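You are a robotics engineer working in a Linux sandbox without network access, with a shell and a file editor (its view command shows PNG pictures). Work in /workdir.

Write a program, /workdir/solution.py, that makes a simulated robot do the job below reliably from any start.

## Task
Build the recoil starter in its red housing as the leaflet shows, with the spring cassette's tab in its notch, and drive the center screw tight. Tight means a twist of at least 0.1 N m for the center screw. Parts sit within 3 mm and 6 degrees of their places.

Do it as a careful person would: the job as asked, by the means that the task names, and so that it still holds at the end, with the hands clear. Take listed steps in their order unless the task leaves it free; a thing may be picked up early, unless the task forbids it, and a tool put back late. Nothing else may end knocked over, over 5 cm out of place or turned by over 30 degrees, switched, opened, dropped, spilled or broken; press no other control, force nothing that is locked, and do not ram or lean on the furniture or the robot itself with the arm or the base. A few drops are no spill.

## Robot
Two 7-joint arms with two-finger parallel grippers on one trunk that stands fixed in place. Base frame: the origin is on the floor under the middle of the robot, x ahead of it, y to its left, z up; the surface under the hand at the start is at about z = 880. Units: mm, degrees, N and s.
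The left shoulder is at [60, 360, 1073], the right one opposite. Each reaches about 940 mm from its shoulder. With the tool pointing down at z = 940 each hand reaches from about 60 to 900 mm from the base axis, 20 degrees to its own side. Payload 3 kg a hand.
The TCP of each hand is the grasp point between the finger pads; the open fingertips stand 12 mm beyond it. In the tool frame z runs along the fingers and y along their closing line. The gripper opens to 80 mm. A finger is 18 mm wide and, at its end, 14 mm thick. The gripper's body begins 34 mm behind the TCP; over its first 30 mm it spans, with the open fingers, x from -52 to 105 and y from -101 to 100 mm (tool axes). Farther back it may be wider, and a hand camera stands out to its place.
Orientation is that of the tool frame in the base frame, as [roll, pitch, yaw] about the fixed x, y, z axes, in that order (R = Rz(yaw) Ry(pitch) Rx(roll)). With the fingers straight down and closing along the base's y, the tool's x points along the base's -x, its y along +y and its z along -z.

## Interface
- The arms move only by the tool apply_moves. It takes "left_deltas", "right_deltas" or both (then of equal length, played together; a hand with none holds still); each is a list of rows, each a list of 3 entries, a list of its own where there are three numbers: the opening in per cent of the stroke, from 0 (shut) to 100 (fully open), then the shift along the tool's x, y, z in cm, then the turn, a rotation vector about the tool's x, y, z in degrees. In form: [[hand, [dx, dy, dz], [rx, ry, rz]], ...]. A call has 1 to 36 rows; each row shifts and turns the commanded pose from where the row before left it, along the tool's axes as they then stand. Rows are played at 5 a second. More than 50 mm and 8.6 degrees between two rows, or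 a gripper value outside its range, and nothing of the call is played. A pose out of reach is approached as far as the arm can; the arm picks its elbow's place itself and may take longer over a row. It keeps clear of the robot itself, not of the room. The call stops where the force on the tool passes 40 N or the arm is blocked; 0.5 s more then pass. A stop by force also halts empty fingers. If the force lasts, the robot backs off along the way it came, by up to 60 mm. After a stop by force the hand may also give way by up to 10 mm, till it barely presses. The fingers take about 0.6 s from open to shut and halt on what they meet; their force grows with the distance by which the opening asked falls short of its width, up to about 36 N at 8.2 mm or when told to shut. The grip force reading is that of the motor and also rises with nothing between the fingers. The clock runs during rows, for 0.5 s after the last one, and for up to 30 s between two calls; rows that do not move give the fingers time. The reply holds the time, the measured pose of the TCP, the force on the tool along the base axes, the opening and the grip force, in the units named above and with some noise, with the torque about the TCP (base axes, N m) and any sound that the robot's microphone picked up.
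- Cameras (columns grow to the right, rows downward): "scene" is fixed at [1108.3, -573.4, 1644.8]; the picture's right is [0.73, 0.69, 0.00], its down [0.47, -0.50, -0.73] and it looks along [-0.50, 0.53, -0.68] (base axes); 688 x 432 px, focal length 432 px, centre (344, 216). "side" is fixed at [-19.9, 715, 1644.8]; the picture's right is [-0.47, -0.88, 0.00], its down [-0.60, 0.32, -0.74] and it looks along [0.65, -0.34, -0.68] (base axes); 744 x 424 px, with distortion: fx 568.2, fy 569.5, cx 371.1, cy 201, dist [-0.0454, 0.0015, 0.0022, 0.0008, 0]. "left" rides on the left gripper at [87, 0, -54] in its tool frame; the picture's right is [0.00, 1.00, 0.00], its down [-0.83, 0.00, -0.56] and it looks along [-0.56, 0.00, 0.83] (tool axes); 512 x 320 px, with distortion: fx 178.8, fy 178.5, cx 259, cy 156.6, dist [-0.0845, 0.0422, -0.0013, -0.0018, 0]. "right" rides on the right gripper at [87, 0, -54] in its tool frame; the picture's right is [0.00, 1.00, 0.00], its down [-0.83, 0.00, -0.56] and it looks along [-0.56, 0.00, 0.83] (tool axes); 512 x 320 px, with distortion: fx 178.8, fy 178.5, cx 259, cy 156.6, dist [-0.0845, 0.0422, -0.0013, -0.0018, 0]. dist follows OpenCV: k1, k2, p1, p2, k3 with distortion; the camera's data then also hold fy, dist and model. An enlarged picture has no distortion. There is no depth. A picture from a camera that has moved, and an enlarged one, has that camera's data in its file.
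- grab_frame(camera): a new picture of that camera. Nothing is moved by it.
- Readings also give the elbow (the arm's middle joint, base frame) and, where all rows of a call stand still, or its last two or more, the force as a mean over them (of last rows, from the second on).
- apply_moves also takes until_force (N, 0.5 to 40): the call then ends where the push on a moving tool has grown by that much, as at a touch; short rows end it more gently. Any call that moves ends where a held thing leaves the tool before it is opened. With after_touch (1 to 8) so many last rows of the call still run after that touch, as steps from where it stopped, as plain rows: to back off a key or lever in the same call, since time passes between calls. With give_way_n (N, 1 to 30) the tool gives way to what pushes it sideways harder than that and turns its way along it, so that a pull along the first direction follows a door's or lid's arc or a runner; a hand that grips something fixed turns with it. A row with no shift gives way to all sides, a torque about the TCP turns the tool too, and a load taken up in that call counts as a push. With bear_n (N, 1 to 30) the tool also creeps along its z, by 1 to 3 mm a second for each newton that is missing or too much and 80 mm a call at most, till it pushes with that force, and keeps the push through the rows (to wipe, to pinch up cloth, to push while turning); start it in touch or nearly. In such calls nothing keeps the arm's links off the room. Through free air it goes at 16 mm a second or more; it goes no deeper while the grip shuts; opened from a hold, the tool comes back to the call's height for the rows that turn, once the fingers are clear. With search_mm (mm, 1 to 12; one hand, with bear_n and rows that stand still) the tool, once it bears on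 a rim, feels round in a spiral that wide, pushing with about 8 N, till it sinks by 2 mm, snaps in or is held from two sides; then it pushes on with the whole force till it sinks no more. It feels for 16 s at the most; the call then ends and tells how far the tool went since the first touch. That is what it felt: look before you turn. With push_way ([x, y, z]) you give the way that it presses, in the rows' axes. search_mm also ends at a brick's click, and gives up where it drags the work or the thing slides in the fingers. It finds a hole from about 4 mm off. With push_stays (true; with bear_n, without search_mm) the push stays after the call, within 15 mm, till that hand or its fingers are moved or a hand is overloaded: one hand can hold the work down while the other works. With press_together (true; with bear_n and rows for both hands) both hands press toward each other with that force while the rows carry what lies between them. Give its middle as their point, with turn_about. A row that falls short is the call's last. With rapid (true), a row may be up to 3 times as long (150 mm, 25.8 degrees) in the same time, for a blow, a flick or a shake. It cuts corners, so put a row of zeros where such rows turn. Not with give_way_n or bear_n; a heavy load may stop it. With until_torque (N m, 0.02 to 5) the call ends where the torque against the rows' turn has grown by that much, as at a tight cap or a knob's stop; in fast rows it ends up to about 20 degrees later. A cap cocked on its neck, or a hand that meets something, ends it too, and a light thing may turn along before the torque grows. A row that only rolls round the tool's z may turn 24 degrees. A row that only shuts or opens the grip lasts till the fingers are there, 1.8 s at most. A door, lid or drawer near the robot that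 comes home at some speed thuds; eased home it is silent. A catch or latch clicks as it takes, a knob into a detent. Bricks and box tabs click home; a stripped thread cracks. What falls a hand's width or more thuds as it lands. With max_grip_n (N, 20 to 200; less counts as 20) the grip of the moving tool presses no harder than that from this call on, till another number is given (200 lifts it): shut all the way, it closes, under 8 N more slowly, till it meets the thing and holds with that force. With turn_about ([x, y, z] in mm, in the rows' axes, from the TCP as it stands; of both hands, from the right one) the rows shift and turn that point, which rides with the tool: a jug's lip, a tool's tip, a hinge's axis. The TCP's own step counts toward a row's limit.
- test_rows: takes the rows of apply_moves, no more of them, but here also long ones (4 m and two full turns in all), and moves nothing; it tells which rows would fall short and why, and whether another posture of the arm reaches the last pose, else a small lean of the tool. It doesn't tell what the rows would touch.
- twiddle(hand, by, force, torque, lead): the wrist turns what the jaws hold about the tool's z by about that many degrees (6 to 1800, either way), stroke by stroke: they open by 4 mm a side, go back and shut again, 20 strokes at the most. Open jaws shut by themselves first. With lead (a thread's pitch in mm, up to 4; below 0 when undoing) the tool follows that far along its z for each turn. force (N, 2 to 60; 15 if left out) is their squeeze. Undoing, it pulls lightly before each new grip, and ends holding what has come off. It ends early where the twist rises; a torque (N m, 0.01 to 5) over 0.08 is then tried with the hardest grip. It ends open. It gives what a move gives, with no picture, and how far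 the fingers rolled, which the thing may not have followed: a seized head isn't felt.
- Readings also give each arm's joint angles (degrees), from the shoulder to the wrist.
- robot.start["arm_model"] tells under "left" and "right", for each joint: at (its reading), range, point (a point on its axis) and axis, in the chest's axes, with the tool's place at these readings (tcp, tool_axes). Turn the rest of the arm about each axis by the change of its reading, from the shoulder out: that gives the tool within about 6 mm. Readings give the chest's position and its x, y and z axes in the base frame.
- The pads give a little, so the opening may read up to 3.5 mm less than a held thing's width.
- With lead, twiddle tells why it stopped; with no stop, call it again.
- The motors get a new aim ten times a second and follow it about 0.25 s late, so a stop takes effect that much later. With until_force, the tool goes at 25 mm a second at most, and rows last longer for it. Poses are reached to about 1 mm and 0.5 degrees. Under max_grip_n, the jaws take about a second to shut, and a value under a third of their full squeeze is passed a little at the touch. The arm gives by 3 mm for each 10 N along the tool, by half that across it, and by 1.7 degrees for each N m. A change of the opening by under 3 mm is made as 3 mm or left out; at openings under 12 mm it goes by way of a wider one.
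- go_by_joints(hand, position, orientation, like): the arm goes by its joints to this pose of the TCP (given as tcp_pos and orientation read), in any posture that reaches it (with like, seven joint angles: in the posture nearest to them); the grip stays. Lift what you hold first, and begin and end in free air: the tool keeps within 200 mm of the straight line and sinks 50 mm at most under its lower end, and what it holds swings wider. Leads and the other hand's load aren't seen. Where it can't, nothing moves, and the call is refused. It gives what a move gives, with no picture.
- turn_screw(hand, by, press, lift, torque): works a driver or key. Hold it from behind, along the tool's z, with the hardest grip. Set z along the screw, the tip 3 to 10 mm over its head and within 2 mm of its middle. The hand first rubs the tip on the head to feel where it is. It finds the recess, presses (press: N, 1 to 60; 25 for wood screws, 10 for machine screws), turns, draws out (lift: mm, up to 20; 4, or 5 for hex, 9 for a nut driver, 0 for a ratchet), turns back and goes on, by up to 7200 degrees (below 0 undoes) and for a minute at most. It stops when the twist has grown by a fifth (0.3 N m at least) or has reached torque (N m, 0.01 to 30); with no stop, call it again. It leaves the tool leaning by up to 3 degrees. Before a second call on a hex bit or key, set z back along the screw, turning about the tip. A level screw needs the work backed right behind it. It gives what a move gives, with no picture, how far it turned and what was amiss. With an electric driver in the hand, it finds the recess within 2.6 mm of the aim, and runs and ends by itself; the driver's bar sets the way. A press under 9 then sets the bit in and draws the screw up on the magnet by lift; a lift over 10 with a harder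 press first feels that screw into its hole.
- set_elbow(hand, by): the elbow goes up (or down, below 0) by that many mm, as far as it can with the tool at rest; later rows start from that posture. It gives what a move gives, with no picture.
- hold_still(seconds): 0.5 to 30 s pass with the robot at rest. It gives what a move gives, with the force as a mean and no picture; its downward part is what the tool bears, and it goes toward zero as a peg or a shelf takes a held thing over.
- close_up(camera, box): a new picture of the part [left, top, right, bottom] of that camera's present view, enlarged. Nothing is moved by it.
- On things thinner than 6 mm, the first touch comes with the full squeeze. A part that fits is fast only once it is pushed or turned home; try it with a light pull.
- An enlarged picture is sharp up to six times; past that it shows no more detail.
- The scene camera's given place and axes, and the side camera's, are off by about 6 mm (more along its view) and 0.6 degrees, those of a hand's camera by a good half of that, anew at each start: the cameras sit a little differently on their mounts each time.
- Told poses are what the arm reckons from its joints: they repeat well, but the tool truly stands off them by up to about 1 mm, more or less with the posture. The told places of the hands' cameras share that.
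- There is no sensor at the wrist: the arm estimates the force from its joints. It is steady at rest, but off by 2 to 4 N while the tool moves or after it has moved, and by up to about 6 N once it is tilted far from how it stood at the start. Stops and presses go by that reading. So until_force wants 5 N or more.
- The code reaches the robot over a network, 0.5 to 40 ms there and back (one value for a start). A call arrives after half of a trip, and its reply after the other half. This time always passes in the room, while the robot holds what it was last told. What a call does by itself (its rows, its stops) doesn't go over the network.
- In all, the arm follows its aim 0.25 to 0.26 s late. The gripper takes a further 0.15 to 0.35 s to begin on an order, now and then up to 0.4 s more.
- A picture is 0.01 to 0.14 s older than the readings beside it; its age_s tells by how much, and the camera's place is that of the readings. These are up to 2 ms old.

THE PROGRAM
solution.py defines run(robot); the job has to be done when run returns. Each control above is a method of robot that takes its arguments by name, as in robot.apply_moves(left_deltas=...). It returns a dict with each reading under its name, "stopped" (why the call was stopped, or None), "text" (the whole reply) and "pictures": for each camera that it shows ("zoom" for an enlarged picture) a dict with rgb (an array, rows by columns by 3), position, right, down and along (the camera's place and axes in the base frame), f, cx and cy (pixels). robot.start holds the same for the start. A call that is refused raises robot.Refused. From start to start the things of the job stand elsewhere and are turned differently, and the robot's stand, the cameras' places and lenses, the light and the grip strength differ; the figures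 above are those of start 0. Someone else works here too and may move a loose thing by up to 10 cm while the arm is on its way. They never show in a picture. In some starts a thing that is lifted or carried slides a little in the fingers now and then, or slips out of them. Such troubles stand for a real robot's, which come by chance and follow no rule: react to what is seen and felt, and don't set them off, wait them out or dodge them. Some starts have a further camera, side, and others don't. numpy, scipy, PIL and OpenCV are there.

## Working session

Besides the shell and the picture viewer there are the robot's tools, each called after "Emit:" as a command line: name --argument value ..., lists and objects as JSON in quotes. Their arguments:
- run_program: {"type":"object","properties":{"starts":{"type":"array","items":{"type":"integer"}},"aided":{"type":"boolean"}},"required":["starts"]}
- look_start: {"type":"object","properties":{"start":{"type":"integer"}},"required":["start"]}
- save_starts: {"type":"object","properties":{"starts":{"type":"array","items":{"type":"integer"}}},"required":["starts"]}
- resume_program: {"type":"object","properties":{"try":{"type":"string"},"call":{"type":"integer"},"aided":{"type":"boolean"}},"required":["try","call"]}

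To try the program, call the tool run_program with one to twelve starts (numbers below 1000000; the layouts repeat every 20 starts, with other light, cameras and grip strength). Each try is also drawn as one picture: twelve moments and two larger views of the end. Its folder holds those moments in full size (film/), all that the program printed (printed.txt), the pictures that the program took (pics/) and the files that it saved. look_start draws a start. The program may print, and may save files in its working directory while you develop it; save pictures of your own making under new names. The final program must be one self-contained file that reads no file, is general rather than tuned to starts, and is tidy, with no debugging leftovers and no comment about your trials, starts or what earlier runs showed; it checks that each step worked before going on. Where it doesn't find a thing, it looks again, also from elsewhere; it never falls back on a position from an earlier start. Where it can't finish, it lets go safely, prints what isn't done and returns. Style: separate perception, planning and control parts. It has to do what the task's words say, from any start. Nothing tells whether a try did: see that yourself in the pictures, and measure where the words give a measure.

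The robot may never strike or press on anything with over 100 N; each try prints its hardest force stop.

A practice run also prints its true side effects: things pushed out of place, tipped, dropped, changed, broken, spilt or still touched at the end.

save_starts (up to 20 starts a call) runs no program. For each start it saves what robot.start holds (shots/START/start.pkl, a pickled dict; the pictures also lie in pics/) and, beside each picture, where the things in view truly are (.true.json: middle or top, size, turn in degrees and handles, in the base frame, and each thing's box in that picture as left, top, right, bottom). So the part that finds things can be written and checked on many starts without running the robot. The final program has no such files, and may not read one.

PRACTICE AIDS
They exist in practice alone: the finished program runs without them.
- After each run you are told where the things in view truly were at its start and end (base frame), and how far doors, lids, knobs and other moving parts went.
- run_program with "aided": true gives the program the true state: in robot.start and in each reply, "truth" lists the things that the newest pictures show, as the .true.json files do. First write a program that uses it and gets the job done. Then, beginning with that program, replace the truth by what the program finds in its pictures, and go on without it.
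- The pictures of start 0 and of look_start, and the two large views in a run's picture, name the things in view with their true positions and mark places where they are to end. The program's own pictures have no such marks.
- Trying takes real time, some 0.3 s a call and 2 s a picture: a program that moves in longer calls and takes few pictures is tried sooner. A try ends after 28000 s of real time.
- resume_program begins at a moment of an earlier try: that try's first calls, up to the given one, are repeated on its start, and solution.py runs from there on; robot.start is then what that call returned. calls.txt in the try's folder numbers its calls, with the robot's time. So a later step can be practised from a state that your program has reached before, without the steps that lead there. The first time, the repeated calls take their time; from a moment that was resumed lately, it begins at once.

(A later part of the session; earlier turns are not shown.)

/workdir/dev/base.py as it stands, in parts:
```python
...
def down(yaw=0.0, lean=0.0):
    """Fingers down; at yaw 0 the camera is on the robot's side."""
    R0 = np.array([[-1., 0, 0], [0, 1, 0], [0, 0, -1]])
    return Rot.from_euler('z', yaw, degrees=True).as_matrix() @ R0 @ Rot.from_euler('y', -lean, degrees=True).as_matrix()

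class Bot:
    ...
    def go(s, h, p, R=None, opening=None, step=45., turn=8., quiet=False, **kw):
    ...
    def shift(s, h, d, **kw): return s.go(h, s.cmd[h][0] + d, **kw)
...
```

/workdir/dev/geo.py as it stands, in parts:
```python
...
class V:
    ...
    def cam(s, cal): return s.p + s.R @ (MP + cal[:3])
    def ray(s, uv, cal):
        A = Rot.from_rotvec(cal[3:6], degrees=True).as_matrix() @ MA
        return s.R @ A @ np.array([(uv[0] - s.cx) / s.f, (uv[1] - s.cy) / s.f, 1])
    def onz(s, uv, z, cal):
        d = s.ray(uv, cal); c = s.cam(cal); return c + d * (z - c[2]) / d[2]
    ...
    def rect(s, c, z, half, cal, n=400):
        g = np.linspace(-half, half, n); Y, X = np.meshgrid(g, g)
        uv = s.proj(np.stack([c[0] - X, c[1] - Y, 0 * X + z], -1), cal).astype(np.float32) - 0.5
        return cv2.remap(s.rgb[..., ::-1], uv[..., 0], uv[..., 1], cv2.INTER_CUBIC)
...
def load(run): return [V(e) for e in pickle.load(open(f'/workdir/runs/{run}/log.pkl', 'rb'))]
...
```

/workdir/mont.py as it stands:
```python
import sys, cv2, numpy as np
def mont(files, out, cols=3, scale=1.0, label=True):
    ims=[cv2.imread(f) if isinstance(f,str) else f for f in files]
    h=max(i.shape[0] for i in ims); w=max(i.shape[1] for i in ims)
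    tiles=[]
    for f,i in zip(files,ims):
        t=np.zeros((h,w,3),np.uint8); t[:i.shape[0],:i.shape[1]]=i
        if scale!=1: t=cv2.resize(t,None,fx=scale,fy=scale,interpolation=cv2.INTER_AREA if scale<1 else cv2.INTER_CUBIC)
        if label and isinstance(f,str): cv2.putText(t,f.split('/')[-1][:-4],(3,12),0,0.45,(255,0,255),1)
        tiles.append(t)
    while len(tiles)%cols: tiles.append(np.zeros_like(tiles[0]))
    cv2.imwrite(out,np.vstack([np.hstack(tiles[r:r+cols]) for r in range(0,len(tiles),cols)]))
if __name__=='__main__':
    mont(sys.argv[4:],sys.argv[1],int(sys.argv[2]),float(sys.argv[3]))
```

Emit:
resume_program --try "runs/008_start0" --call 172 --aided true

```text
start 0: the program ran to its end; ended at 517 s after 31 calls; force stops 0; side effects: none; picture: runs/009_start0/film.png
truly, at the start (base frame, mm): spring cassette middle [785.0, 268.0, 894.0], turned -35.0 degrees; rope reel middle [768.0, 162.0, 902.0], turned -70.0 degrees; starter pawl middle [772.0, -172.0, 902.0], turned -90.0 degrees; starter pawl middle [772.0, -220.0, 902.0], turned -90.0 degrees; friction collar middle [838.0, -210.0, 894.0], turned -90.0 degrees; friction plate middle [840.0, -300.0, 894.0], turned -90.0 degrees; cross screwdriver middle [694.0, -248.0, 904.0], turned -90.0 degrees; starter housing middle [777.0, -1.0, 915.0], turned -90.0 degrees; starter job board middle [768.0, -20.0, 903.0], turned -90.0 degrees
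truly, at the end (base frame, mm): rope reel middle [769.0, -19.0, 917.0], turned -90.0 degrees; starter pawl middle [771.0, -38.0, 927.0], turned -90.0 degrees; starter pawl middle [767.0, -1.0, 927.0], turned 90.0 degrees; friction plate middle [769.0, -20.0, 943.0], turned 116.0 degrees; center screw middle [769.0, -20.0, 943.0], turned -95.0 degrees; starter housing middle [778.0, -1.0, 915.0], turned -90.0 degrees; starter job board middle [768.0, -20.0, 903.0], turned -90.0 degrees; tire inflator pressure dial middle [922.0, 5.0, 940.0], turned to 0.0 degrees (shut 0.0, open 120.0); tire inflator start button middle [929.0, -50.0, 928.0], slid to -0.0 (shut 0.0, open 4.0); tire inflator middle [988.0, -50.0, 961.0], turned -90.0 degrees; cross screwdriver middle [694.0, -248.0, 904.0], turned -90.0 degrees; tire inflator air chuck middle [990.0, -130.0, 1022.0], turned -90.0 degrees; tire inflator hose middle [991.0, -254.0, 942.0]; locks drawer middle [579.0, 0.0, 670.0], slid to 0.0 (shut 0.0, open 352.0); tire inflator cord middle [1117.0, -37.0, 935.0]; tire inflator plug middle [1147.0, 0.0, 1080.0], turned -90.0 degrees
truly, parts that move: tire inflator start button slides from 0 (shut) to 4 (open) mm: -0 at the start, -0 to -0 on the way, -0 at the end; tire inflator pressure dial turns from 0 (shut) to 120 (open) degrees: 0 at the start, 0 to 0 on the way, 0 at the end; spanners drawer slides from 0 (shut) to 352 (open) mm: 0 at the start, 0 to 0 on the way, 0 at the end; locks drawer slides from 0 (shut) to 352 (open) mm: 0 at the start, 0 to 0 on the way, 0 at the end
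 F [-0.6, -0.7, 2.4] M [-0.02, 0.19, 0.2] o 9.6 None 
   TRUE [('center screw', [769.0, -19.0, 949.0], -76.0, 0, [940.0, 958.0]), ('cross screwdriver', [694.0, -248.0, 904.0], -90.0, 0, [889.0, 920.0])]
   | time_s: 246.2 / right_tcp_pos: [769.3, -18.9, 960.9] / right_orientation: [-180.0, 0.0, -156.1] / right_force: [0.3, 0.3, -1.7] / right_mean force: [-0.47, 0.07, -1.45] / right_moment: [-0.03, 0.06, 0.05] / right_opening: 17.2 / right_finger_force: 0.0 / fingers rolled: 720.0 / strokes: 9
   TRUE [('center screw', [769.0, -20.0, 947.0], -158.0, 0, [938.0, 956.0])]
   | time_s: 305.3 / right_tcp_pos: [768.0, -19.7, 960.9] / right_orientation: [-179.9, 0.2, -157.1] / right_force: [0.4, -0.1, -1.3] / right_mean force: [0.41, -0.1, -1.31] / right_moment: [0.08, 0.16, -0.02] / right_opening: 17.7 / right_finger_force: 0.0 / fingers rolled: 720.0 / strokes: 8
   TRUE [('center screw', [768.0, -20.0, 945.0], 164.0, 0, [936.0, 954.0])]
   | time_s: 369.9 / right_tcp_pos: [767.8, -19.7, 961.6] / right_orientation: [-179.4, 0.0, -93.8] / right_force: [0.1, 0.4, -1.7] / right_mean force: [-0.01, 0.29, -1.88] / right_moment: [-0.15, -0.02, 0.03] / right_opening: 17.2 / right_finger_force: 0.0 / fingers rolled: 642.0 / strokes: 8 / stopped: it turns too hard, or the strokes slip, at about 0.13 N m
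   TRUE [('center screw', [768.0, -20.0, 943.0], -86.0, 0, [934.0, 952.0])]
   | time_s: 418.8 / right_tcp_pos: [767.9, -19.7, 961.7] / right_orientation: [-179.7, 0.2, -94.2] / right_force: [0.4, 0.2, -1.5] / right_mean force: [0.16, -0.18, -1.37] / right_moment: [-0.01, -0.05, -0.07] / right_opening: 16.6 / right_finger_force: 0.0 / fingers rolled: 720.0 / strokes: 6
   TRUE [('center screw', [768.0, -20.0, 943.0], -92.0, 0, [934.0, 952.0])]
   | time_s: 468.1 / right_tcp_pos: [767.7, -19.5, 961.9] / right_orientation: [-179.1, 0.4, -94.9] / right_force: [-0.3, -0.2, -0.8] / right_mean force: [0.16, -0.71, -0.77] / right_moment: [0.0, 0.01, -0.04] / right_opening: 17.7 / right_finger_force: 0.1 / fingers rolled: 720.0 / strokes: 6
   TRUE [('center screw', [768.0, -20.0, 943.0], -93.0, 0, [934.0, 952.0])]
   | time_s: 517.2 / right_tcp_pos: [768.5, -20.3, 961.9] / right_orientation: [-179.1, 0.5, -95.1] / right_force: [-0.7, 0.4, -1.5] / right_mean force: [-0.59, 0.02, -1.48] / right_moment: [-0.01, 0.02, 0.03] / right_opening: 17.7 / right_finger_force: 0.0 / fingers rolled: 720.0 / strokes: 6
   TRUE [('center screw', [769.0, -20.0, 943.0], -95.0, 0, [934.0, 952.0])]
```

```bash
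cd /workdir; head -c 1500 runs/009_start0/printed.txt; python3 mont.py /tmp/m.png 3 1 $(ls runs/009_start0/pics/*zoom.png | tail -8) runs/007_start0/pics/150_zoom.png  runs/007_start0/pics/157_zoom.png runs/007_start0/pics/169_zoom.png runs/007_start0/pics/172_zoom.png
```

```text
right go [ 767.4 -270.1  982. ] err [ 0.  -0.2 -0.6] [0. 0. 0.] F [0.7, -0.2, -2.3] M [0.05, 0.09, 0.1] o 9.6 None 
right go [768.  -19.6 982. ] err [1.4 0.2 0.7] [ 0.2 -0.  -0.2] F [0.2, 0.1, -1.9] M [-0.07, 0.13, -0.02] o 9.6 None 
right settled 5 [0.6 0.1 0.8] cmd-p [-1.3  0.1  0. ]
right go [766.7 -19.5 960. ] err [1.9 0.1 2.1] [ 0.2 -0.  -0.3] F [-0.6, -0.7, 2.4] M [-0.02, 0.19, 0.2] o 9.6 None 
   TRUE [('center screw', [769.0, -19.0, 949.0], -76.0, 0, [940.0, 958.0]), ('cross screwdriver', [694.0, -248.0, 904.0], -90.0, 0, [889.0, 920.0])]
   | time_s: 246.2 / right_tcp_pos: [769.3, -18.9, 960.9] / right_orientation: [-180.0, 0.0, -156.1] / right_force: [0.3, 0.3, -1.7] / right_mean force: [-0.47, 0.07, -1.45] / right_moment: [-0.03, 0.06, 0.05] / right_opening: 17.2 / right_finger_force: 0.0 / fingers rolled: 720.0 / strokes: 9
   TRUE [('center screw', [769.0, -20.0, 947.0], -158.0, 0, [938.0, 956.0])]
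   | time_s: 305.3 / right_tcp_pos: [768.0, -19.7, 960.9] / right_orientation: [-179.9, 0.2, -157.1] / right_force: [0.4, -0.1, -1.3] / right_mean force: [0.41, -0.1, -1.31] / right_moment: [0.08, 0.16, -0.02] / right_opening: 17.7 / right_finger_force: 0.0 / fingers rolled: 720.0 / strokes: 8
   TRUE [('center screw', [768.0, -20.0, 945.0], 164.0, 0, [936.0, 954.0])]
   | time_s: 369.9 / right_tcp_pos: [767.8, -19.7, 961.6] / right_orientation: [-179.4, 0.0, -93.8] / right_force: [0.1, 0.4, -1.7] / right_mean force: [-0.01, 0.29, -1.88] / right_moment: [-0.15, -0.02, 
```

View /tmp/m.png

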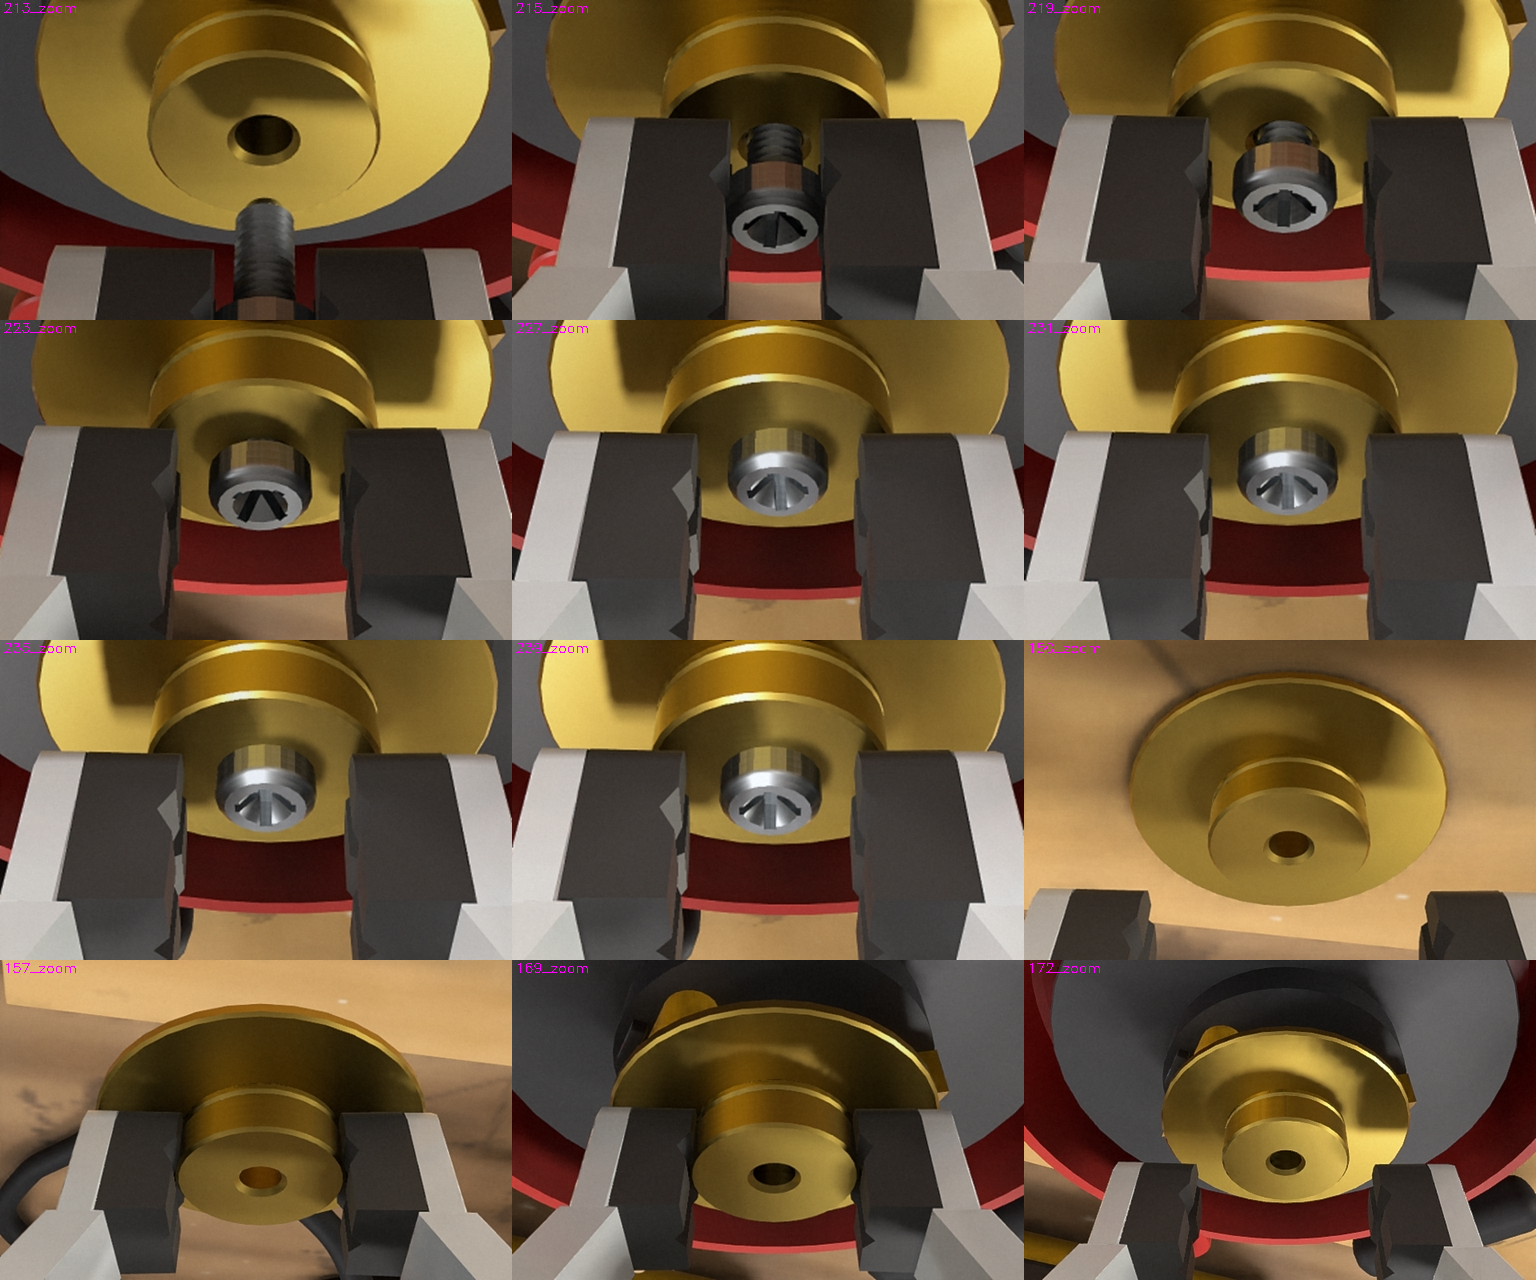

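```bash
cd /workdir; cat dev/geo.py; python3 - <<'EOF'
import pickle,cv2,numpy as np
L=pickle.load(open('runs/004_start0/log.pkl','rb'))
for i,e in enumerate(L): print(i,e['tag'],e['hand'],np.round(e['P']),np.round(e['pic']['position']),round(e['pic']['f']))
ims=[e['pic']['rgb'][...,::-1] for e in L if 'driv' in e['tag'] or 'tip' in e['tag']]
while len(ims)%2: ims.append(ims[0]*0)
cv2.imwrite('/tmp/m.png',np.vstack([np.hstack(ims[i:i+2]) for i in range(0,len(ims),2)]))
EOF
```

```text
import numpy as np, cv2, pickle, sys
from scipy.spatial.transform import Rotation as Rot
from scipy.optimize import least_squares
from scipy.ndimage import map_coordinates
sys.path.insert(0,'/workdir')
from mont import mont
np.set_printoptions(suppress=True, linewidth=170, precision=2)
MP = np.array([86.6, 0, -53.6]); a = np.arcsin(0.5628)
MA = np.array([[0, 1, 0], [-np.cos(a), 0, -np.sin(a)], [-np.sin(a), 0, np.cos(a)]]).T   # columns right, down, along in tool axes
class V:
    def __init__(s, e):
        c = e['pic']; s.e = e; s.hand = e['hand']; s.tag = e['tag']; s.rgb = c['rgb']
        s.f, s.cx, s.cy = c['f'], c['cx'], c['cy']
        A = np.c_[c['right'], c['down'], c['along']]; u, _, vt = np.linalg.svd(A); A = u @ vt
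        s.R = A @ MA.T; s.p = c['position'] - s.R @ MP
        s.img = cv2.GaussianBlur(np.log(c['rgb'].astype(np.float32) + 25), (0, 0), 0.8)
        s.open = e['last'][s.hand + '_opening']
    def ptool(s, P, cal):
        A = Rot.from_rotvec(cal[3:6], degrees=True).as_matrix() @ MA
        d = (P - MP - cal[:3]) @ A
        return np.stack([s.cx + s.f * d[..., 0] / d[..., 2], s.cy + s.f * d[..., 1] / d[..., 2]], -1)
    def proj(s, P, cal): return s.ptool((np.asarray(P, float) - s.p) @ s.R, cal)
    def cam(s, cal): return s.p + s.R @ (MP + cal[:3])
    def ray(s, uv, cal):
        A = Rot.from_rotvec(cal[3:6], degrees=True).as_matrix() @ MA
        return s.R @ A @ np.array([(uv[0] - s.cx) / s.f, (uv[1] - s.cy) / s.f, 1])
    def onz(s, uv, z, cal):
        d = s.ray(uv, cal); c = s.cam(cal); return c + d * (z - c[2]) / d[2]
    def sample(s, uv):
        sh = uv.shape[:-1]; m = uv.reshape(-1, sh[-1], 2).astype(np.float32) - 0.5
        return cv2.remap(s.img, m[..., 0], m[..., 1], cv2.INTER_LINEAR, borderMode=cv2.BORDER_REPLICATE).reshape(*sh, 3)
    def rect(s, c, z, half, cal, n=400):
        g = np.linspace(-half, half, n); Y, X = np.meshgrid(g, g)
        uv = s.proj(np.stack([c[0] - X, c[1] - Y, 0 * X + z], -1), cal).astype(np.float32) - 0.5
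        return cv2.remap(s.rgb[..., ::-1], uv[..., 0], uv[..., 1], cv2.INTER_CUBIC)
    def search(s, uv, t, rng):
        t = t / np.linalg.norm(t, axis=1, keepdims=True); n = np.c_[-t[:, 1], t[:, 0]]
        k = np.arange(-rng - 1, rng + 1.01, .5)
        prof = sum(s.sample(uv[:, None] + k[None, :, None] * n[:, None] + j * t[:, None]) for j in (-1.5, 0, 1.5)) / 3
        g = np.linalg.norm(prof[:, 2:] - prof[:, :-2], axis=2); k = k[1:-1]
        peak = (g[:, 1:-1] >= g[:, 2:]) & (g[:, 1:-1] > g[:, :-2])
        sc = g[:, 1:-1] * peak * np.exp(-.5 * (k[1:-1] / (rng * .8)) ** 2); i = sc.argmax(1) + 1; r = np.arange(len(uv))
        a, b, c = g[r, i - 1], g[r, i], g[r, i + 1]
        off = k[i] + .25 * (a - c) / np.minimum(a - 2 * b + c, -1e-9)
        ok = (sc.max(1) > .012) & (uv[:, 0] > 3) & (uv[:, 0] < 509) & (uv[:, 1] > 3) & (uv[:, 1] < 317)
        return uv + np.where(ok, off, 0)[:, None] * n, n, ok * np.minimum(1, b / .05)
def load(run): return [V(e) for e in pickle.load(open(f'/workdir/runs/{run}/log.pkl', 'rb'))]
def circle(c, r, z, n=60, a0=0, a1=360):
    t = np.radians(np.linspace(a0, a1, n, endpoint=False) + (a1 - a0) / n / 2)
    return np.c_[c[0] + r * np.cos(t), c[1] + r * np.sin(t), 0 * t + z], np.c_[-np.sin(t), np.cos(t), 0 * t]
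def seg(a, b, n=10):
    a, b = np.array(a, float), np.array(b, float); k = np.linspace(.12, .88, n)[:, None]
    return a + k * (b - a), np.tile((b - a) / np.linalg.norm(b - a), (n, 1))
def cat(*e): return np.vstack([x[0] for x in e]), np.vstack([x[1] for x in e])
def fit(views, model, x0, ranges, prior=None, show=None):
    """model(view, x) -> uv, uv of a step along the edge"""
    x = np.array(x0, float)
    for rng in ranges:
        obs = []
        for v in views:
            uv, u2 = model(v, x); obs.append(v.search(uv, u2 - uv, rng))
        def res(y):
            r = [((model(v, y)[0] - q) * n).sum(1) * w for v, (q, n, w) in zip(views, obs)]
            return np.concatenate(r + ([prior(y)] if prior else []))
        o = least_squares(res, x, loss='cauchy', f_scale=max(.4, rng / 5), max_nfev=15); x = o.x
    print('median residual px', np.median(np.abs(o.fun[o.fun != 0])).round(2))
    if show: mont([draw(v, model(v, x)[0]) for v in views], show, min(4, len(views)))
    return x
def draw(v, uv, k=1):
    im = cv2.resize(v.rgb[..., ::-1], None, fx=k, fy=k, interpolation=cv2.INTER_CUBIC).copy()
    for u in uv: cv2.circle(im, tuple(int(a) for a in np.clip((u * k - .5) * 16, -1e5, 1e5)), 12, (0, 255, 0), -1, cv2.LINE_AA, 4)
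    return im
def world(v, PT, cal): P, T = PT; return v.proj(P, cal), v.proj(P + .1 * T, cal)
0 finger left [520. 154. 998.] [ 434.  200. 1054.] 986
1 finger left [520. 246. 997.] [ 434.  200. 1054.] 996
2 finger left [520. 174. 997.] [ 434.  200. 1054.] 943
3 finger left [520. 226. 997.] [ 434.  200. 1054.] 936
4 finger left [520. 186. 997.] [ 434.  200. 1054.] 919
5 finger left [520. 214. 997.] [ 434.  200. 1054.] 912
6 finger left [520. 200. 997.] [ 434.  200. 1054.] 921
7 finger right [ 521. -296.  998.] [ 435. -251. 1054.] 986
8 finger right [ 521. -204.  998.] [ 435. -251. 1054.] 975
9 finger right [ 521. -276.  998.] [ 435. -251. 1054.] 940
10 finger right [ 521. -224.  998.] [ 435. -251. 1054.] 933
11 finger right [ 521. -264.  998.] [ 435. -251. 1054.] 933
12 finger right [ 521. -236.  998.] [ 435. -251. 1054.] 926
13 finger right [ 521. -250.  998.] [ 435. -251. 1054.] 936
14 cassette left [785 268 899] [ 698.  268. 1004.] 588
15 cassette left [785 268 899] [ 725.  329. 1004.] 588
16 cassette left [785 268 899] [ 785.  353. 1004.] 582
17 cassette left [785 268 899] [ 724.  206. 1004.] 588
18 cassette left [785 268 899] [ 786.  180. 1003.] 588
19 cassette left [785 268 899] [ 684.  250. 1044.] 770
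20 cassette left [785 268 899] [688. 267. 990.] 577
21 cassette left [785 268 899] [ 712.  268. 1021.] 612
22 hub left [768 162 912] [ 682.  160. 1015.] 805
23 reel left [768 162 905] [ 682.  161. 1015.] 368
24 hub left [768 162 912] [ 725.  237. 1014.] 804
25 reel left [768 162 905] [ 725.  237. 1014.] 365
26 hub left [768 162 912] [ 726.   87. 1014.] 797
27 reel left [768 162 905] [ 726.   87. 1014.] 364
28 post right [768 -20 938] [ 690.  -57. 1029.] 1052
29 ring right [768 -20 895] [ 690.  -57. 1029.] 734
30 housing right [768 -20 920] [ 690.  -57. 1029.] 250
31 post right [768 -20 938] [ 712.   45. 1028.] 1039
32 ring right [768 -20 895] [ 712.   45. 1028.] 732
33 housing right [768 -20 920] [ 712.   45. 1028.] 250
34 post right [768 -20 938] [ 783. -105. 1029.] 1042
35 ring right [768 -20 895] [ 783. -105. 1029.] 731
36 housing right [768 -20 920] [ 783. -105. 1029.] 250
37 post right [768 -20 938] [ 856.  -21. 1028.] 1060
38 ring right [768 -20 895] [ 856.  -21. 1028.] 731
39 housing right [768 -20 920] [ 856.  -21. 1028.] 250
40 pawl right [ 772 -172  907] [ 773. -261. 1000.] 1063
41 pawl right [ 772 -172  907] [ 686. -173.  998.] 1045
42 pawl right [ 772 -172  907] [756. -86. 999.] 1045
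43 screw right [ 768 -270  906] [ 682. -270.  999.] 1042
44 screw right [ 768 -270  906] [ 753. -355.  999.] 1052
45 plate right [ 840 -300  895] [ 744. -301.  998.] 813
46 plate right [ 840 -300  895] [ 816. -386.  998.] 780
47 collar right [ 838 -210  895] [ 742. -211.  998.] 1063
48 collar right [ 838 -210  895] [ 813. -296.  999.] 1053
49 driver right [ 694 -248  905] [ 614. -249. 1043.] 325
50 driver right [ 694 -195  905] [ 614. -249. 1043.] 745
51 driver right [ 694 -340  905] [ 608. -335.  989.] 1039
52 driver right [ 694 -200  905] [ 534. -201.  979.] 655
```

View /tmp/m.png

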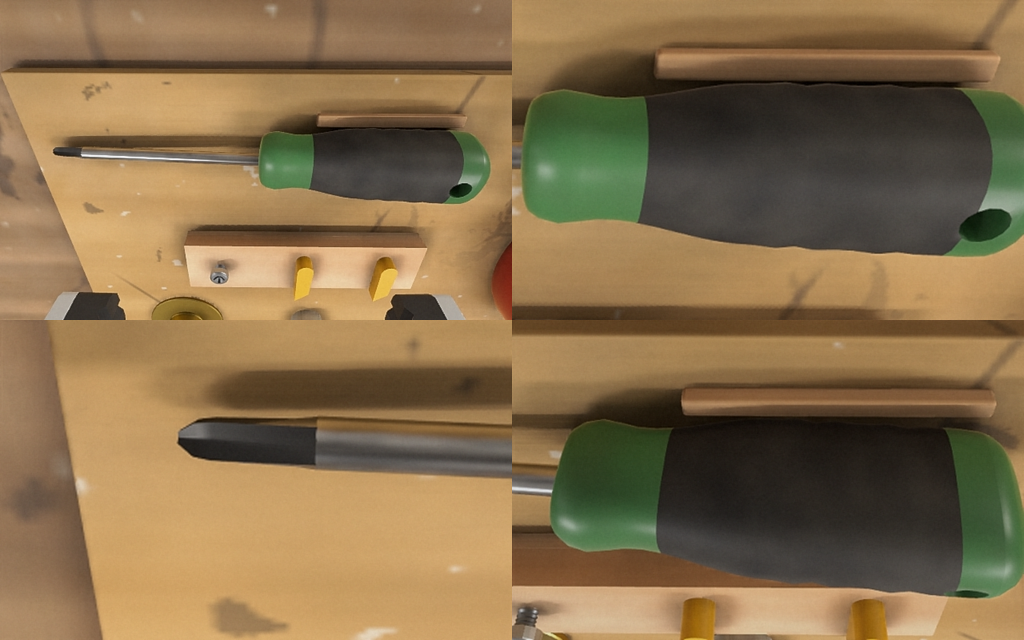

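```bash
cd /workdir; tail -32 runs/009_start0/calls.txt | tr '\n' ';'; cat > dev/e8.py <<'EOF'
def say(r): print('   |', ' / '.join(l for l in r['text'].split('\n') if not l.startswith(('left_', 'chest', 'right_elbow'))))
def run(robot):
    b = Bot(robot); h = 'right'
    b.shift(h, [0, 0, 40], step=15)
    b.go(h, [700, -150, 1060], down(25), opening=60)
    a = 65; L = 160
    for a in (65, 80):
        b.go(h, [694, -190, 1000], down(90, a - 90)); print(b.r['right_joint angles'])
        b.go(h, [694, -190, 1100], down(60, 0)); print(b.r['right_joint angles'])
        b.go(h, [768, -20, 1130], down(25, a)); print(b.r['right_joint angles'])
        for yaw in (55, 85, 100, 55, 25, 0, -20, -40, 0, 25):
            b.go(h, [768, -20, 1130], down(yaw, a)); print(yaw, b.r['right_joint angles'], b.r['time_s'])
        b.go(h, [694, -190, 1100], down(60, 0)); print(b.r['right_joint angles'])
    print(robot.start.get('arm_model'))
EOF
cat dev/base.py dev/e8.py > solution.py; python3 -c "
import pickle; s=pickle.load(open('shots/0/start.pkl','rb')); print(s['arm_model']['right'])"
```

```text
172 166.2 s apply_moves;173 167.5 s apply_moves;174 170.4 s apply_moves;175 171.2 s apply_moves;176 172.1 s apply_moves;177 173.0 s apply_moves;178 173.9 s apply_moves;179 174.8 s apply_moves;180 175.8 s apply_moves;181 176.7 s apply_moves;182 176.7 s close_up;183 179.0 s apply_moves;184 179.1 s close_up;185 179.1 s grab_frame;186 246.2 s twiddle;187 246.2 s close_up;188 246.2 s grab_frame;189 305.3 s twiddle;190 305.3 s close_up;191 305.3 s grab_frame;192 369.9 s twiddle;193 369.9 s close_up;194 369.9 s grab_frame;195 418.8 s twiddle;196 418.9 s close_up;197 418.9 s grab_frame;198 468.1 s twiddle;199 468.1 s close_up;200 468.2 s grab_frame;201 517.2 s twiddle;202 517.2 s close_up;203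 517.2 s grab_frame;{'at': [1.8, -25.22, 4.46, 129.06, 1.95, 76.1, 5.28], 'range': [[-164.0, 164.0], [-99.0, 99.0], [-164.0, 164.0], [6.0, 174.0], [-164.0, 164.0], [-33.0, 179.0], [-209.0, 119.0]], 'point': [[60.0, -360.0, 0.0], [60.0, -360.0, 0.0], [-74.6, -364.2, 285.9], [-0.4, -355.5, 320.9], [390.2, -316.0, 308.7], [390.2, -316.0, 308.7], [477.8, -307.7, 201.7]], 'axis': [[0.0, 0.0, 1.0], [-0.0314, 0.9995, 0.0], [-0.4259, -0.0134, 0.9047], [-0.1016, 0.9943, -0.0331], [0.9665, 0.0908, -0.2402], [-0.0935, 0.9956, 0.0], [0.0, 0.0, -1.0]], 'slides': [False, False, False, False, False, False, False], 'tcp': [477.8, -307.8, 101.7], 'tool_axes': [[-1.0, -0.0015, 0.0], [-0.0015, 1.0, 0.0], [0.0, 0.0, -1.0]]}
```

Emit:
resume_program --try "runs/009_start0" --call 192 --aided true

```text
start 0: the program ran to its end; ended at 425 s after 30 calls; force stops 0; side effects: none; picture: runs/010_start0/film.png
truly, at the start (base frame, mm): spring cassette middle [785.0, 268.0, 894.0], turned -35.0 degrees; rope reel middle [768.0, 162.0, 902.0], turned -70.0 degrees; starter pawl middle [772.0, -172.0, 902.0], turned -90.0 degrees; starter pawl middle [772.0, -220.0, 902.0], turned -90.0 degrees; friction collar middle [838.0, -210.0, 894.0], turned -90.0 degrees; friction plate middle [840.0, -300.0, 894.0], turned -90.0 degrees; cross screwdriver middle [694.0, -248.0, 904.0], turned -90.0 degrees; starter housing middle [777.0, -1.0, 915.0], turned -90.0 degrees; starter job board middle [768.0, -20.0, 903.0], turned -90.0 degrees
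truly, at the end (base frame, mm): rope reel middle [768.0, -19.0, 917.0], turned -90.0 degrees; starter pawl middle [765.0, -1.0, 927.0], turned 90.0 degrees; friction plate middle [768.0, -20.0, 943.0], turned 117.0 degrees; cross screwdriver middle [694.0, -248.0, 904.0], turned -90.0 degrees; starter job board middle [768.0, -20.0, 903.0], turned -90.0 degrees; starter housing middle [777.0, -1.0, 915.0], turned -90.0 degrees; tire inflator air chuck middle [990.0, -130.0, 1022.0], turned -90.0 degrees; tire inflator hose middle [991.0, -254.0, 942.0]; tire inflator pressure dial middle [922.0, 5.0, 940.0], turned to 0.0 degrees (shut 0.0, open 120.0); tire inflator middle [988.0, -50.0, 961.0], turned -90.0 degrees; starter leaflet middle [650.0, 643.0, 1013.0], turned -66.0 degrees; maple block middle [770.0, -590.0, 915.0], turned 100.0 degrees; measuring drawer middle [579.0, 480.0, 670.0], slid to 0.0 (shut 0.0, open 352.0)
truly, parts that move: tire inflator start button slides from 0 (shut) to 4 (open) mm: -0 at the start, -0 to -0 on the way, -0 at the end; tire inflator pressure dial turns from 0 (shut) to 120 (open) degrees: 0 at the start, 0 to 0 on the way, 0 at the end; spanners drawer slides from 0 (shut) to 352 (open) mm: 0 at the start, 0 to 0 on the way, 0 at the end; locks drawer slides from 0 (shut) to 352 (open) mm: 0 at the start, 0 to 0 on the way, 0 at the end; measuring drawer slides from 0 (shut) to 352 (open) mm: 0 at the start, 0 to 0 on the way, 0 at the end
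42.1, 82.1, 100.4] 416.0
right go [ 768.  -20. 1130.] err [ 0.3 -0.1 -0.4] [  0.2   0.2 -33.7] F [0.4, -6.7, -1.1] M [0.23, -0.09, 0.51] o 59.8 None 
0 [-7.6, 61.3, 75.6, 84.0, -137.0, 101.5, 102.2] 417.4
right go [ 768.  -20. 1130.] err [ 0.4 -0.4 -0.2] [  0.2   0.1 -13.7] F [0.6, -6.7, -1.2] M [0.21, -0.1, 0.51] o 59.8 None 
-20 [-7.7, 61.3, 75.6, 84.0, -137.0, 101.5, 102.2] 418.1
right go [ 768.  -20. 1130.] err [ 0.4 -0.4 -0.2] [0.2 0.1 6.3] F [0.8, -6.6, -1.0] M [0.22, -0.1, 0.49] o 59.8 None 
-40 [-7.7, 61.3, 75.6, 84.0, -137.0, 101.5, 102.2] 418.8
right go [ 768.  -20. 1130.] err [-0.1 -0.2 -0.2] [-0.1 -0.1  6.4] F [-0.5, -5.7, -3.0] M [0.11, -0.18, 0.68] o 59.8 None 
0 [-32.4, 61.5, 82.9, 100.9, -148.3, 56.5, 97.1] 420.3
right go [ 768.  -20. 1130.] err [ 0.2 -0.2  0. ] [ 0.  -0.1  6.5] F [-0.4, -4.0, -3.6] M [0.39, -0.23, 0.49] o 59.8 None 
25 [-35.3, 67.1, 81.8, 91.9, -151.0, 21.6, 87.3] 421.6
right go [ 694. -190. 1100.] err [19.3 -8.3 -1. ] [0.1 0.  6.1] F [0.7, 1.3, -1.1] M [-0.12, 0.13, 0.02] o 59.8 None 
[-37.8, 48.3, 78.5, 81.9, -47.0, 86.9, -27.5]
{'left': {'at': [18.69, -1.62, 4.9, 103.55, 0.19, 78.13, 23.4], 'range': [[-164.0, 164.0], [-99.0, 99.0], [-164.0, 164.0], [6.0, 174.0], [-164.0, 164.0], [-33.0, 179.0], [-209.0, 119.0]], 'point': [[60.0, 360.0, 0.0], [60.0, 360.0, 0.0], [51.5, 362.9, 315.9], [127.1, 329.9, 318.2], [487.1, 172.7, 319.5], [487.1, 172.7, 319.5], [567.6, 137.5, 212.4]], 'axis': [[0.0, 0.0, -1.0], [0.3204, 0.9473, 0.0], [0.0268, -0.0091, -0.9996], [0.4001, 0.9165, 0.0024], [-0.8969, 0.391, 0.2068], [0.3995, 0.9167, -0.0008], [0.0013, 0.0003, 1.0]], 'slides': [False, False, False, False, False, False, False], 'tcp': [567.4, 137.5, 112.4], 'tool_axes': [[-1.0, 0.0024, 0.0013], [0.0024, 1.0, -0.0003], [-0.0013, -0.0003, -1.0]]}, 'right':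 {'at': [1.8, -25.22, 4.46, 129.06, 1.95, 76.1, 5.28], 'range': [[-164.0, 164.0], [-99.0, 99.0], [-164.0, 164.0], [6.0, 174.0], [-164.0, 164.0], [-33.0, 179.0], [-209.0, 119.0]], 'point': [[60.0, -360.0, 0.0], [60.0, -360.0, 0.0], [-74.6, -364.2, 285.9], [-0.4, -355.5, 320.9], [390.2, -316.0, 308.7], [390.2, -316.0, 308.7], [477.8, -307.7, 201.7]], 'axis': [[0.0, 0.0, 1.0], [-0.0314, 0.9995, 0.0], [-0.4259, -0.0134, 0.9047], [-0.1016, 0.9943, -0.0331], [0.9665, 0.0908, -0.2402], [-0.0935, 0.9956, 0.0], [0.0, 0.0, -1.0]], 'slides': [False, False, False, False, False, False, False], 'tcp': [477.8, -307.8, 101.7], 'tool_axes': [[-1.0, -0.0015, 0.0], [-0.0015, 1.0, 0.0], [0.0, 0.0, -1.0]]}}
```

```bash
cd /workdir; cut -c1-170 runs/010_start0/printed.txt | head -62
```

```text
right go [ 767.6  -19.9 1001.7] err [-0.5  0.2  0.1] [0. 0. 0.] F [0.9, 0.6, -1.9] M [-0.03, 0.07, 0.08] o 17.2 None 
right go [ 700. -150. 1060.] err [-0.4 -0.2  0.2] [-0.1 -0.2 -0.2] F [0.1, 0.7, -1.7] M [-0.06, 0.14, -0.02] o 59.8 None 
right go [ 694. -190. 1000.] err [-1.   1.   0.1] [-0.1 -0.1 -0.1] F [1.3, -1.9, -0.8] M [0.07, 0.06, -0.08] o 59.8 None 
[14.8, 28.1, 8.0, 90.0, -28.0, 74.3, -57.1]
right go [ 694. -190. 1100.] err [-0.1  0.7 -0.3] [-0.1 -0.  -0.1] F [0.4, 0.0, -1.8] M [-0.02, -0.02, 0.13] o 59.8 None 
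[7.2, 18.5, 9.3, 89.7, -3.2, 72.1, -42.9]
right go [ 768.  -20. 1130.] err [ 0.6 -0.9  0.2] [-0.2  0.  -0.2] F [-1.3, -3.8, -3.3] M [0.47, -0.27, 0.51] o 59.8 None 
[25.3, 26.2, 3.3, 103.1, 15.0, -14.7, -14.5]
right go [ 768.  -20. 1130.] err [0.1 1.  0. ] [0.1 0.1 0.1] F [0.3, -3.5, -3.5] M [0.6, -0.15, 0.32] o 59.8 None 
55 [-32.0, 52.9, 70.0, 98.9, -26.5, 4.2, -27.8] 382.4
right go [ 768.  -20. 1130.] err [ 0.   0.8 -0.2] [ 0.1 -0.1  0. ] F [1.5, -0.5, -4.0] M [0.54, 0.19, 0.35] o 59.8 None 
85 [-32.7, 75.2, 88.4, 81.8, -23.9, 43.1, -59.4] 383.7
right go [ 768.  -20. 1130.] err [ 0.1 -0.1 -0.4] [-0.   0.1 -0. ] F [2.8, -0.8, -4.6] M [0.59, 0.24, 0.4] o 59.8 None 
100 [-24.0, 78.1, 90.3, 63.0, -19.9, 66.3, -71.0] 384.6
right go [ 768.  -20. 1130.] err [-0.1 -0.1 -0.7] [ 0.   0.1 -0.1] F [0.9, -3.2, -4.5] M [0.56, -0.15, 0.52] o 59.8 None 
55 [-32.2, 53.5, 70.1, 98.8, -29.3, 4.2, -25.5] 386.4
right go [ 768.  -20. 1130.] err [ 0.7 -1.2 -0.2] [-0.1  0.1  0. ] F [-0.8, -4.4, -2.6] M [0.54, -0.26, 0.55] o 59.8 None 
25 [26.8, 26.1, -0.8, 103.7, 3.1, -14.7, -2.2] 388.5
right go [ 768.  -20. 1130.] err [ 0.4 -0.1 -0.5] [-0.2  0.1 -0.2] F [0.0, -4.0, -1.5] M [0.27, -0.06, 0.36] o 59.8 None 
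0 [82.8, 53.4, -68.0, 97.3, 45.5, 3.1, 7.9] 390.6
right go [ 768.  -20. 1130.] err [-0.3 -0.3 -0.3] [0.1 0.3 0. ] F [0.0, -6.2, -2.1] M [0.32, -0.2, 0.68] o 59.8 None 
-20 [87.2, 75.1, -87.7, 90.6, 40.9, 28.3, 38.5] 392.4
right go [ 768.  -20. 1130.] err [-0.5 -0.3 -0.1] [ 0.2 -0.  -0.4] F [0.2, -5.2, -1.5] M [0.28, -0.1, 0.39] o 59.8 None 
-40 [81.1, 75.7, -88.6, 75.0, 20.3, 52.6, 65.6] 394.0
right go [ 768.  -20. 1130.] err [ 0.  -0.3  0.1] [-0.  -0.3 -0.1] F [-0.3, -4.9, -3.2] M [0.28, -0.27, 0.49] o 59.8 None 
0 [80.7, 48.1, -65.4, 100.4, 22.4, -0.5, 25.9] 395.9
right go [ 768.  -20. 1130.] err [0.3 1.5 0.1] [ 0.  -0.1 -0.2] F [0.3, -4.3, -4.0] M [0.41, -0.15, 0.57] o 59.8 None 
25 [30.5, 26.3, -6.6, 103.5, -5.8, -14.9, 8.2] 398.0
right go [ 694. -190. 1100.] err [-0.2  0.4 -0.2] [-0.1  0.2 -0.1] F [0.2, 0.9, -1.2] M [-0.04, 0.07, 0.13] o 59.8 None 
[-15.3, 22.0, 36.6, 89.2, -13.6, 73.4, -36.7]
right go [ 694. -190. 1000.] err [-0.1  0.7  0.7] [ 0.2 -0.  -0.2] F [0.4, -0.5, -0.9] M [-0.05, 0.1, -0.02] o 59.8 None 
[-12.4, 28.6, 35.7, 94.5, -27.6, 67.8, -57.4]
right go [ 694. -190. 1100.] err [-0.1 -0.2  0.1] [ 0.1  0.1 -0.1] F [0.1, 0.2, -0.6] M [-0.14, 0.03, -0.1] o 59.8 None 
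[-14.3, 21.6, 35.2, 89.3, -12.8, 73.1, -37.2]
right go [ 768.  -20. 1130.] err [ 0.7  0.5 -0.7] [-0.2 -0.1  0. ] F [0.0, -5.5, -3.4] M [0.41, -0.15, 0.82] o 59.8 None 
[-36.6, 73.9, 87.8, 96.7, -152.3, 34.5, 82.2]
right go [ 768.  -20. 1130.] err [-0.5 -0.6 -0.1] [ 0.1 -0.1  0.2] F [0.8, -4.3, -4.3] M [0.66, -0.14, 0.54] o 59.8 None 
55 [-19.0, 57.9, 51.6, 70.8, -116.0, -23.8, 65.7] 411.4
right go [ 768.  -20. 1130.] err [ 0.6 -0.1 -0.7] [  0.3  -0.  -24.6] F [0.8, -4.1, -3.9] M [0.51, -0.03, 0.51] o 59.8 None 
85 [-13.7, 63.5, 53.2, 54.2, -139.2, -32.3, 86.8] 412.3
right go [ 768.  -20. 1130.] err [ 0.9 -0.4 -0.5] [  0.    0.  -39.1] F [0.2, -1.7, -4.4] M [0.55, -0.12, 0.42] o 59.8 None 
100 [-13.7, 66.2, 59.1, 50.4, -151.3, -32.9, 94.5] 413.0
right go [ 768.  -20. 1130.] err [ 1.3 -1.8 -0.6] [ -0.    0.1 -39.1] F [0.8, -4.2, -3.4] M [0.25, -0.18, 0.6] o 59.8 None 
55 [-35.1, 63.9, 83.3, 99.1, -150.7, 43.6, 94.0] 414.7
right go [ 768.  -20. 1130.] err [ 0.8 -1.6 -0.5] [  0.    0.1 -39.4] F [0.3, -6.7, -2.2] M [0.14, 0.0, 0.7] o 59.8 None 
25 [-22.1, 60.1, 80.8, 97.1, -142.1, 82.1, 100.4] 416.0
right go [ 768.  -20. 1130.] err [ 0.3 -0.1 -0.4] [  0.2   0.2 -33.7] F [0.4, -6.7, -1.1] M [0.23, -0.09, 0.51] o 59.8 None 
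0 [-7.6, 61.3, 75.6, 84.0, -137.0, 101.5, 102.2] 417.4
right go [ 768.  -20. 1130.] err [ 0.4 -0.4 -0.2] [  0.2   0.1 -13.7] F [0.6, -6.7, -1.2] M [0.21, -0.1, 0.51] o 59.8 None 
-20 [-7.7, 61.3, 75.6, 84.0, -137.0, 101.5, 102.2] 418.1
right go [ 768.  -20. 1130.] err [ 0.4 -0.4 -0.2] [0.2 0.1 6.3] F [0.8, -6.6, -1.0] M [0.22, -0.1, 0.49] o 59.8 None 
-40 [-7.7, 61.3, 75.6, 84.0, -137.0, 101.5, 102.2] 418.8
right go [ 768.  -20. 1130.] err [-0.1 -0.2 -0.2] [-0.1 -0.1  6.4] F [-0.5, -5.7, -3.0] M [0.11, -0.18, 0.68] o 59.8 None 
0 [-32.4, 61.5, 82.9, 100.9, -148.3, 56.5, 97.1] 420.3
right go [ 768.  -20. 1130.] err [ 0.2 -0.2  0. ] [ 0.  -0.1  6.5] F [-0.4, -4.0, -3.6] M [0.39, -0.23, 0.49] o 59.8 None 
25 [-35.3, 67.1, 81.8, 91.9, -151.0, 21.6, 87.3] 421.6
right go [ 694. -190. 1100.] err [19.3 -8.3 -1. ] [0.1 0.  6.1] F [0.7, 1.3, -1.1] M [-0.12, 0.13, 0.02] o 59.8 None 
[-37.8, 48.3, 78.5, 81.9, -47.0, 86.9, -27.5]
{'left': {'at': [18.69, -1.62, 4.9, 103.55, 0.19, 78.13, 23.4], 'range': [[-164.0, 164.0], [-99.0, 99.0], [-164.0, 164.0], [6.0, 174.0], [-164.0, 164.0], [-33.0, 179.0], 
```

View /workdir/runs/010_start0/film.png

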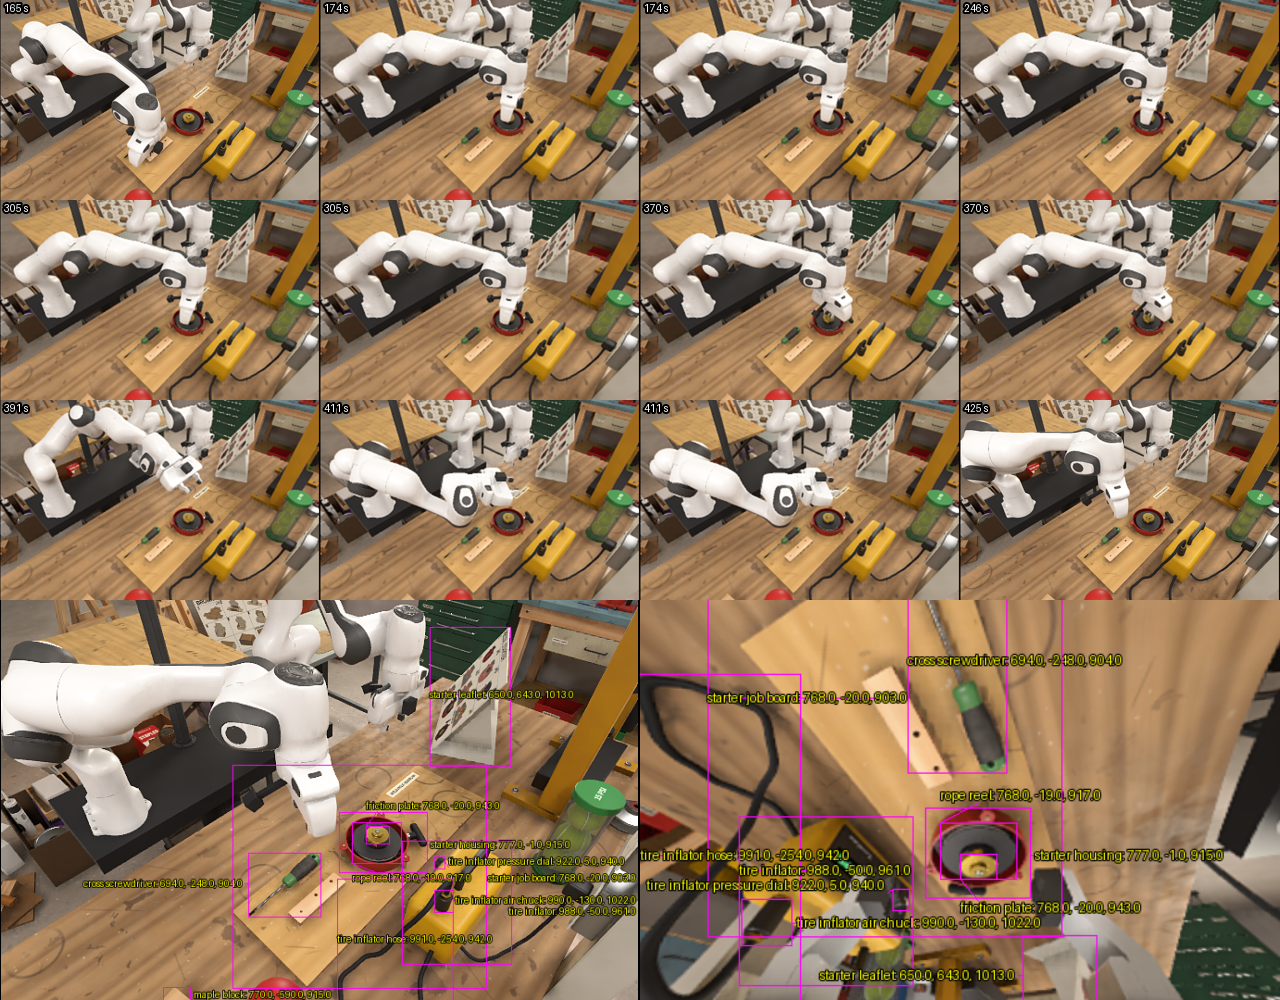

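```bash
cd /workdir; python3 - <<'EOF'
import sys; sys.path.insert(0,'dev')
from geo import *
Vs=load('004_start0'); cal=pickle.load(open('dev/cal0.pkl','rb')); print(cal); c=cal['right']
def tri(obs):
    A=np.zeros((3,3)); b=np.zeros(3)
    for v,uv in obs:
        d=v.ray(uv,c); d/=np.linalg.norm(d); M=np.eye(3)-np.outer(d,d); A+=M; b+=M@v.cam(c)
    return np.linalg.solve(A,b)
ims=[]
for i in (49,50,52,51):
    ims.append(cv2.resize(Vs[i].rgb[...,::-1],None,fx=2,fy=2,interpolation=cv2.INTER_CUBIC))
cv2.imwrite('/tmp/m.png',np.vstack([np.hstack(ims[:2]),np.hstack(ims[2:])]))
print('rail foot near', Vs[50].onz((148,48),889,c), Vs[52].onz((174,68),889,c))
print('rail top far', tri([(Vs[50],(146,80)),(Vs[52],(171,96))]))
print('tip', tri([(Vs[49],(53,152)),(Vs[51],(178,119))]))
for uv in [(53,152),(82,153),(260,160),(313,160),(462,166),(490,167)]: print(uv, Vs[49].onz(uv,904.5,c))
cv2.imwrite('/tmp/r.png', Vs[49].rect((694,-248),904.5,110,c,880))
EOF
```

```text
{'left': array([ 3.25, -0.27, -3.4 ,  0.13,  0.24,  0.31]), 'right': array([-2.9 , -0.55,  4.75,  0.32,  0.57, -0.12])}
rail foot near [ 674.47 -219.03  889.  ] [ 675.06 -219.38  889.  ]
rail top far [ 679.83 -219.7   892.93]
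tip [ 693.76 -350.49  894.77]
(53, 152) [ 688.5  -343.61  904.5 ]
(82, 153) [ 688.9  -330.19  904.5 ]
(260, 160) [ 691.83 -247.16  904.5 ]
(313, 160) [ 691.59 -222.29  904.5 ]
(462, 166) [ 694.14 -151.58  904.5 ]
(490, 167) [ 694.56 -138.21  904.5 ]
```

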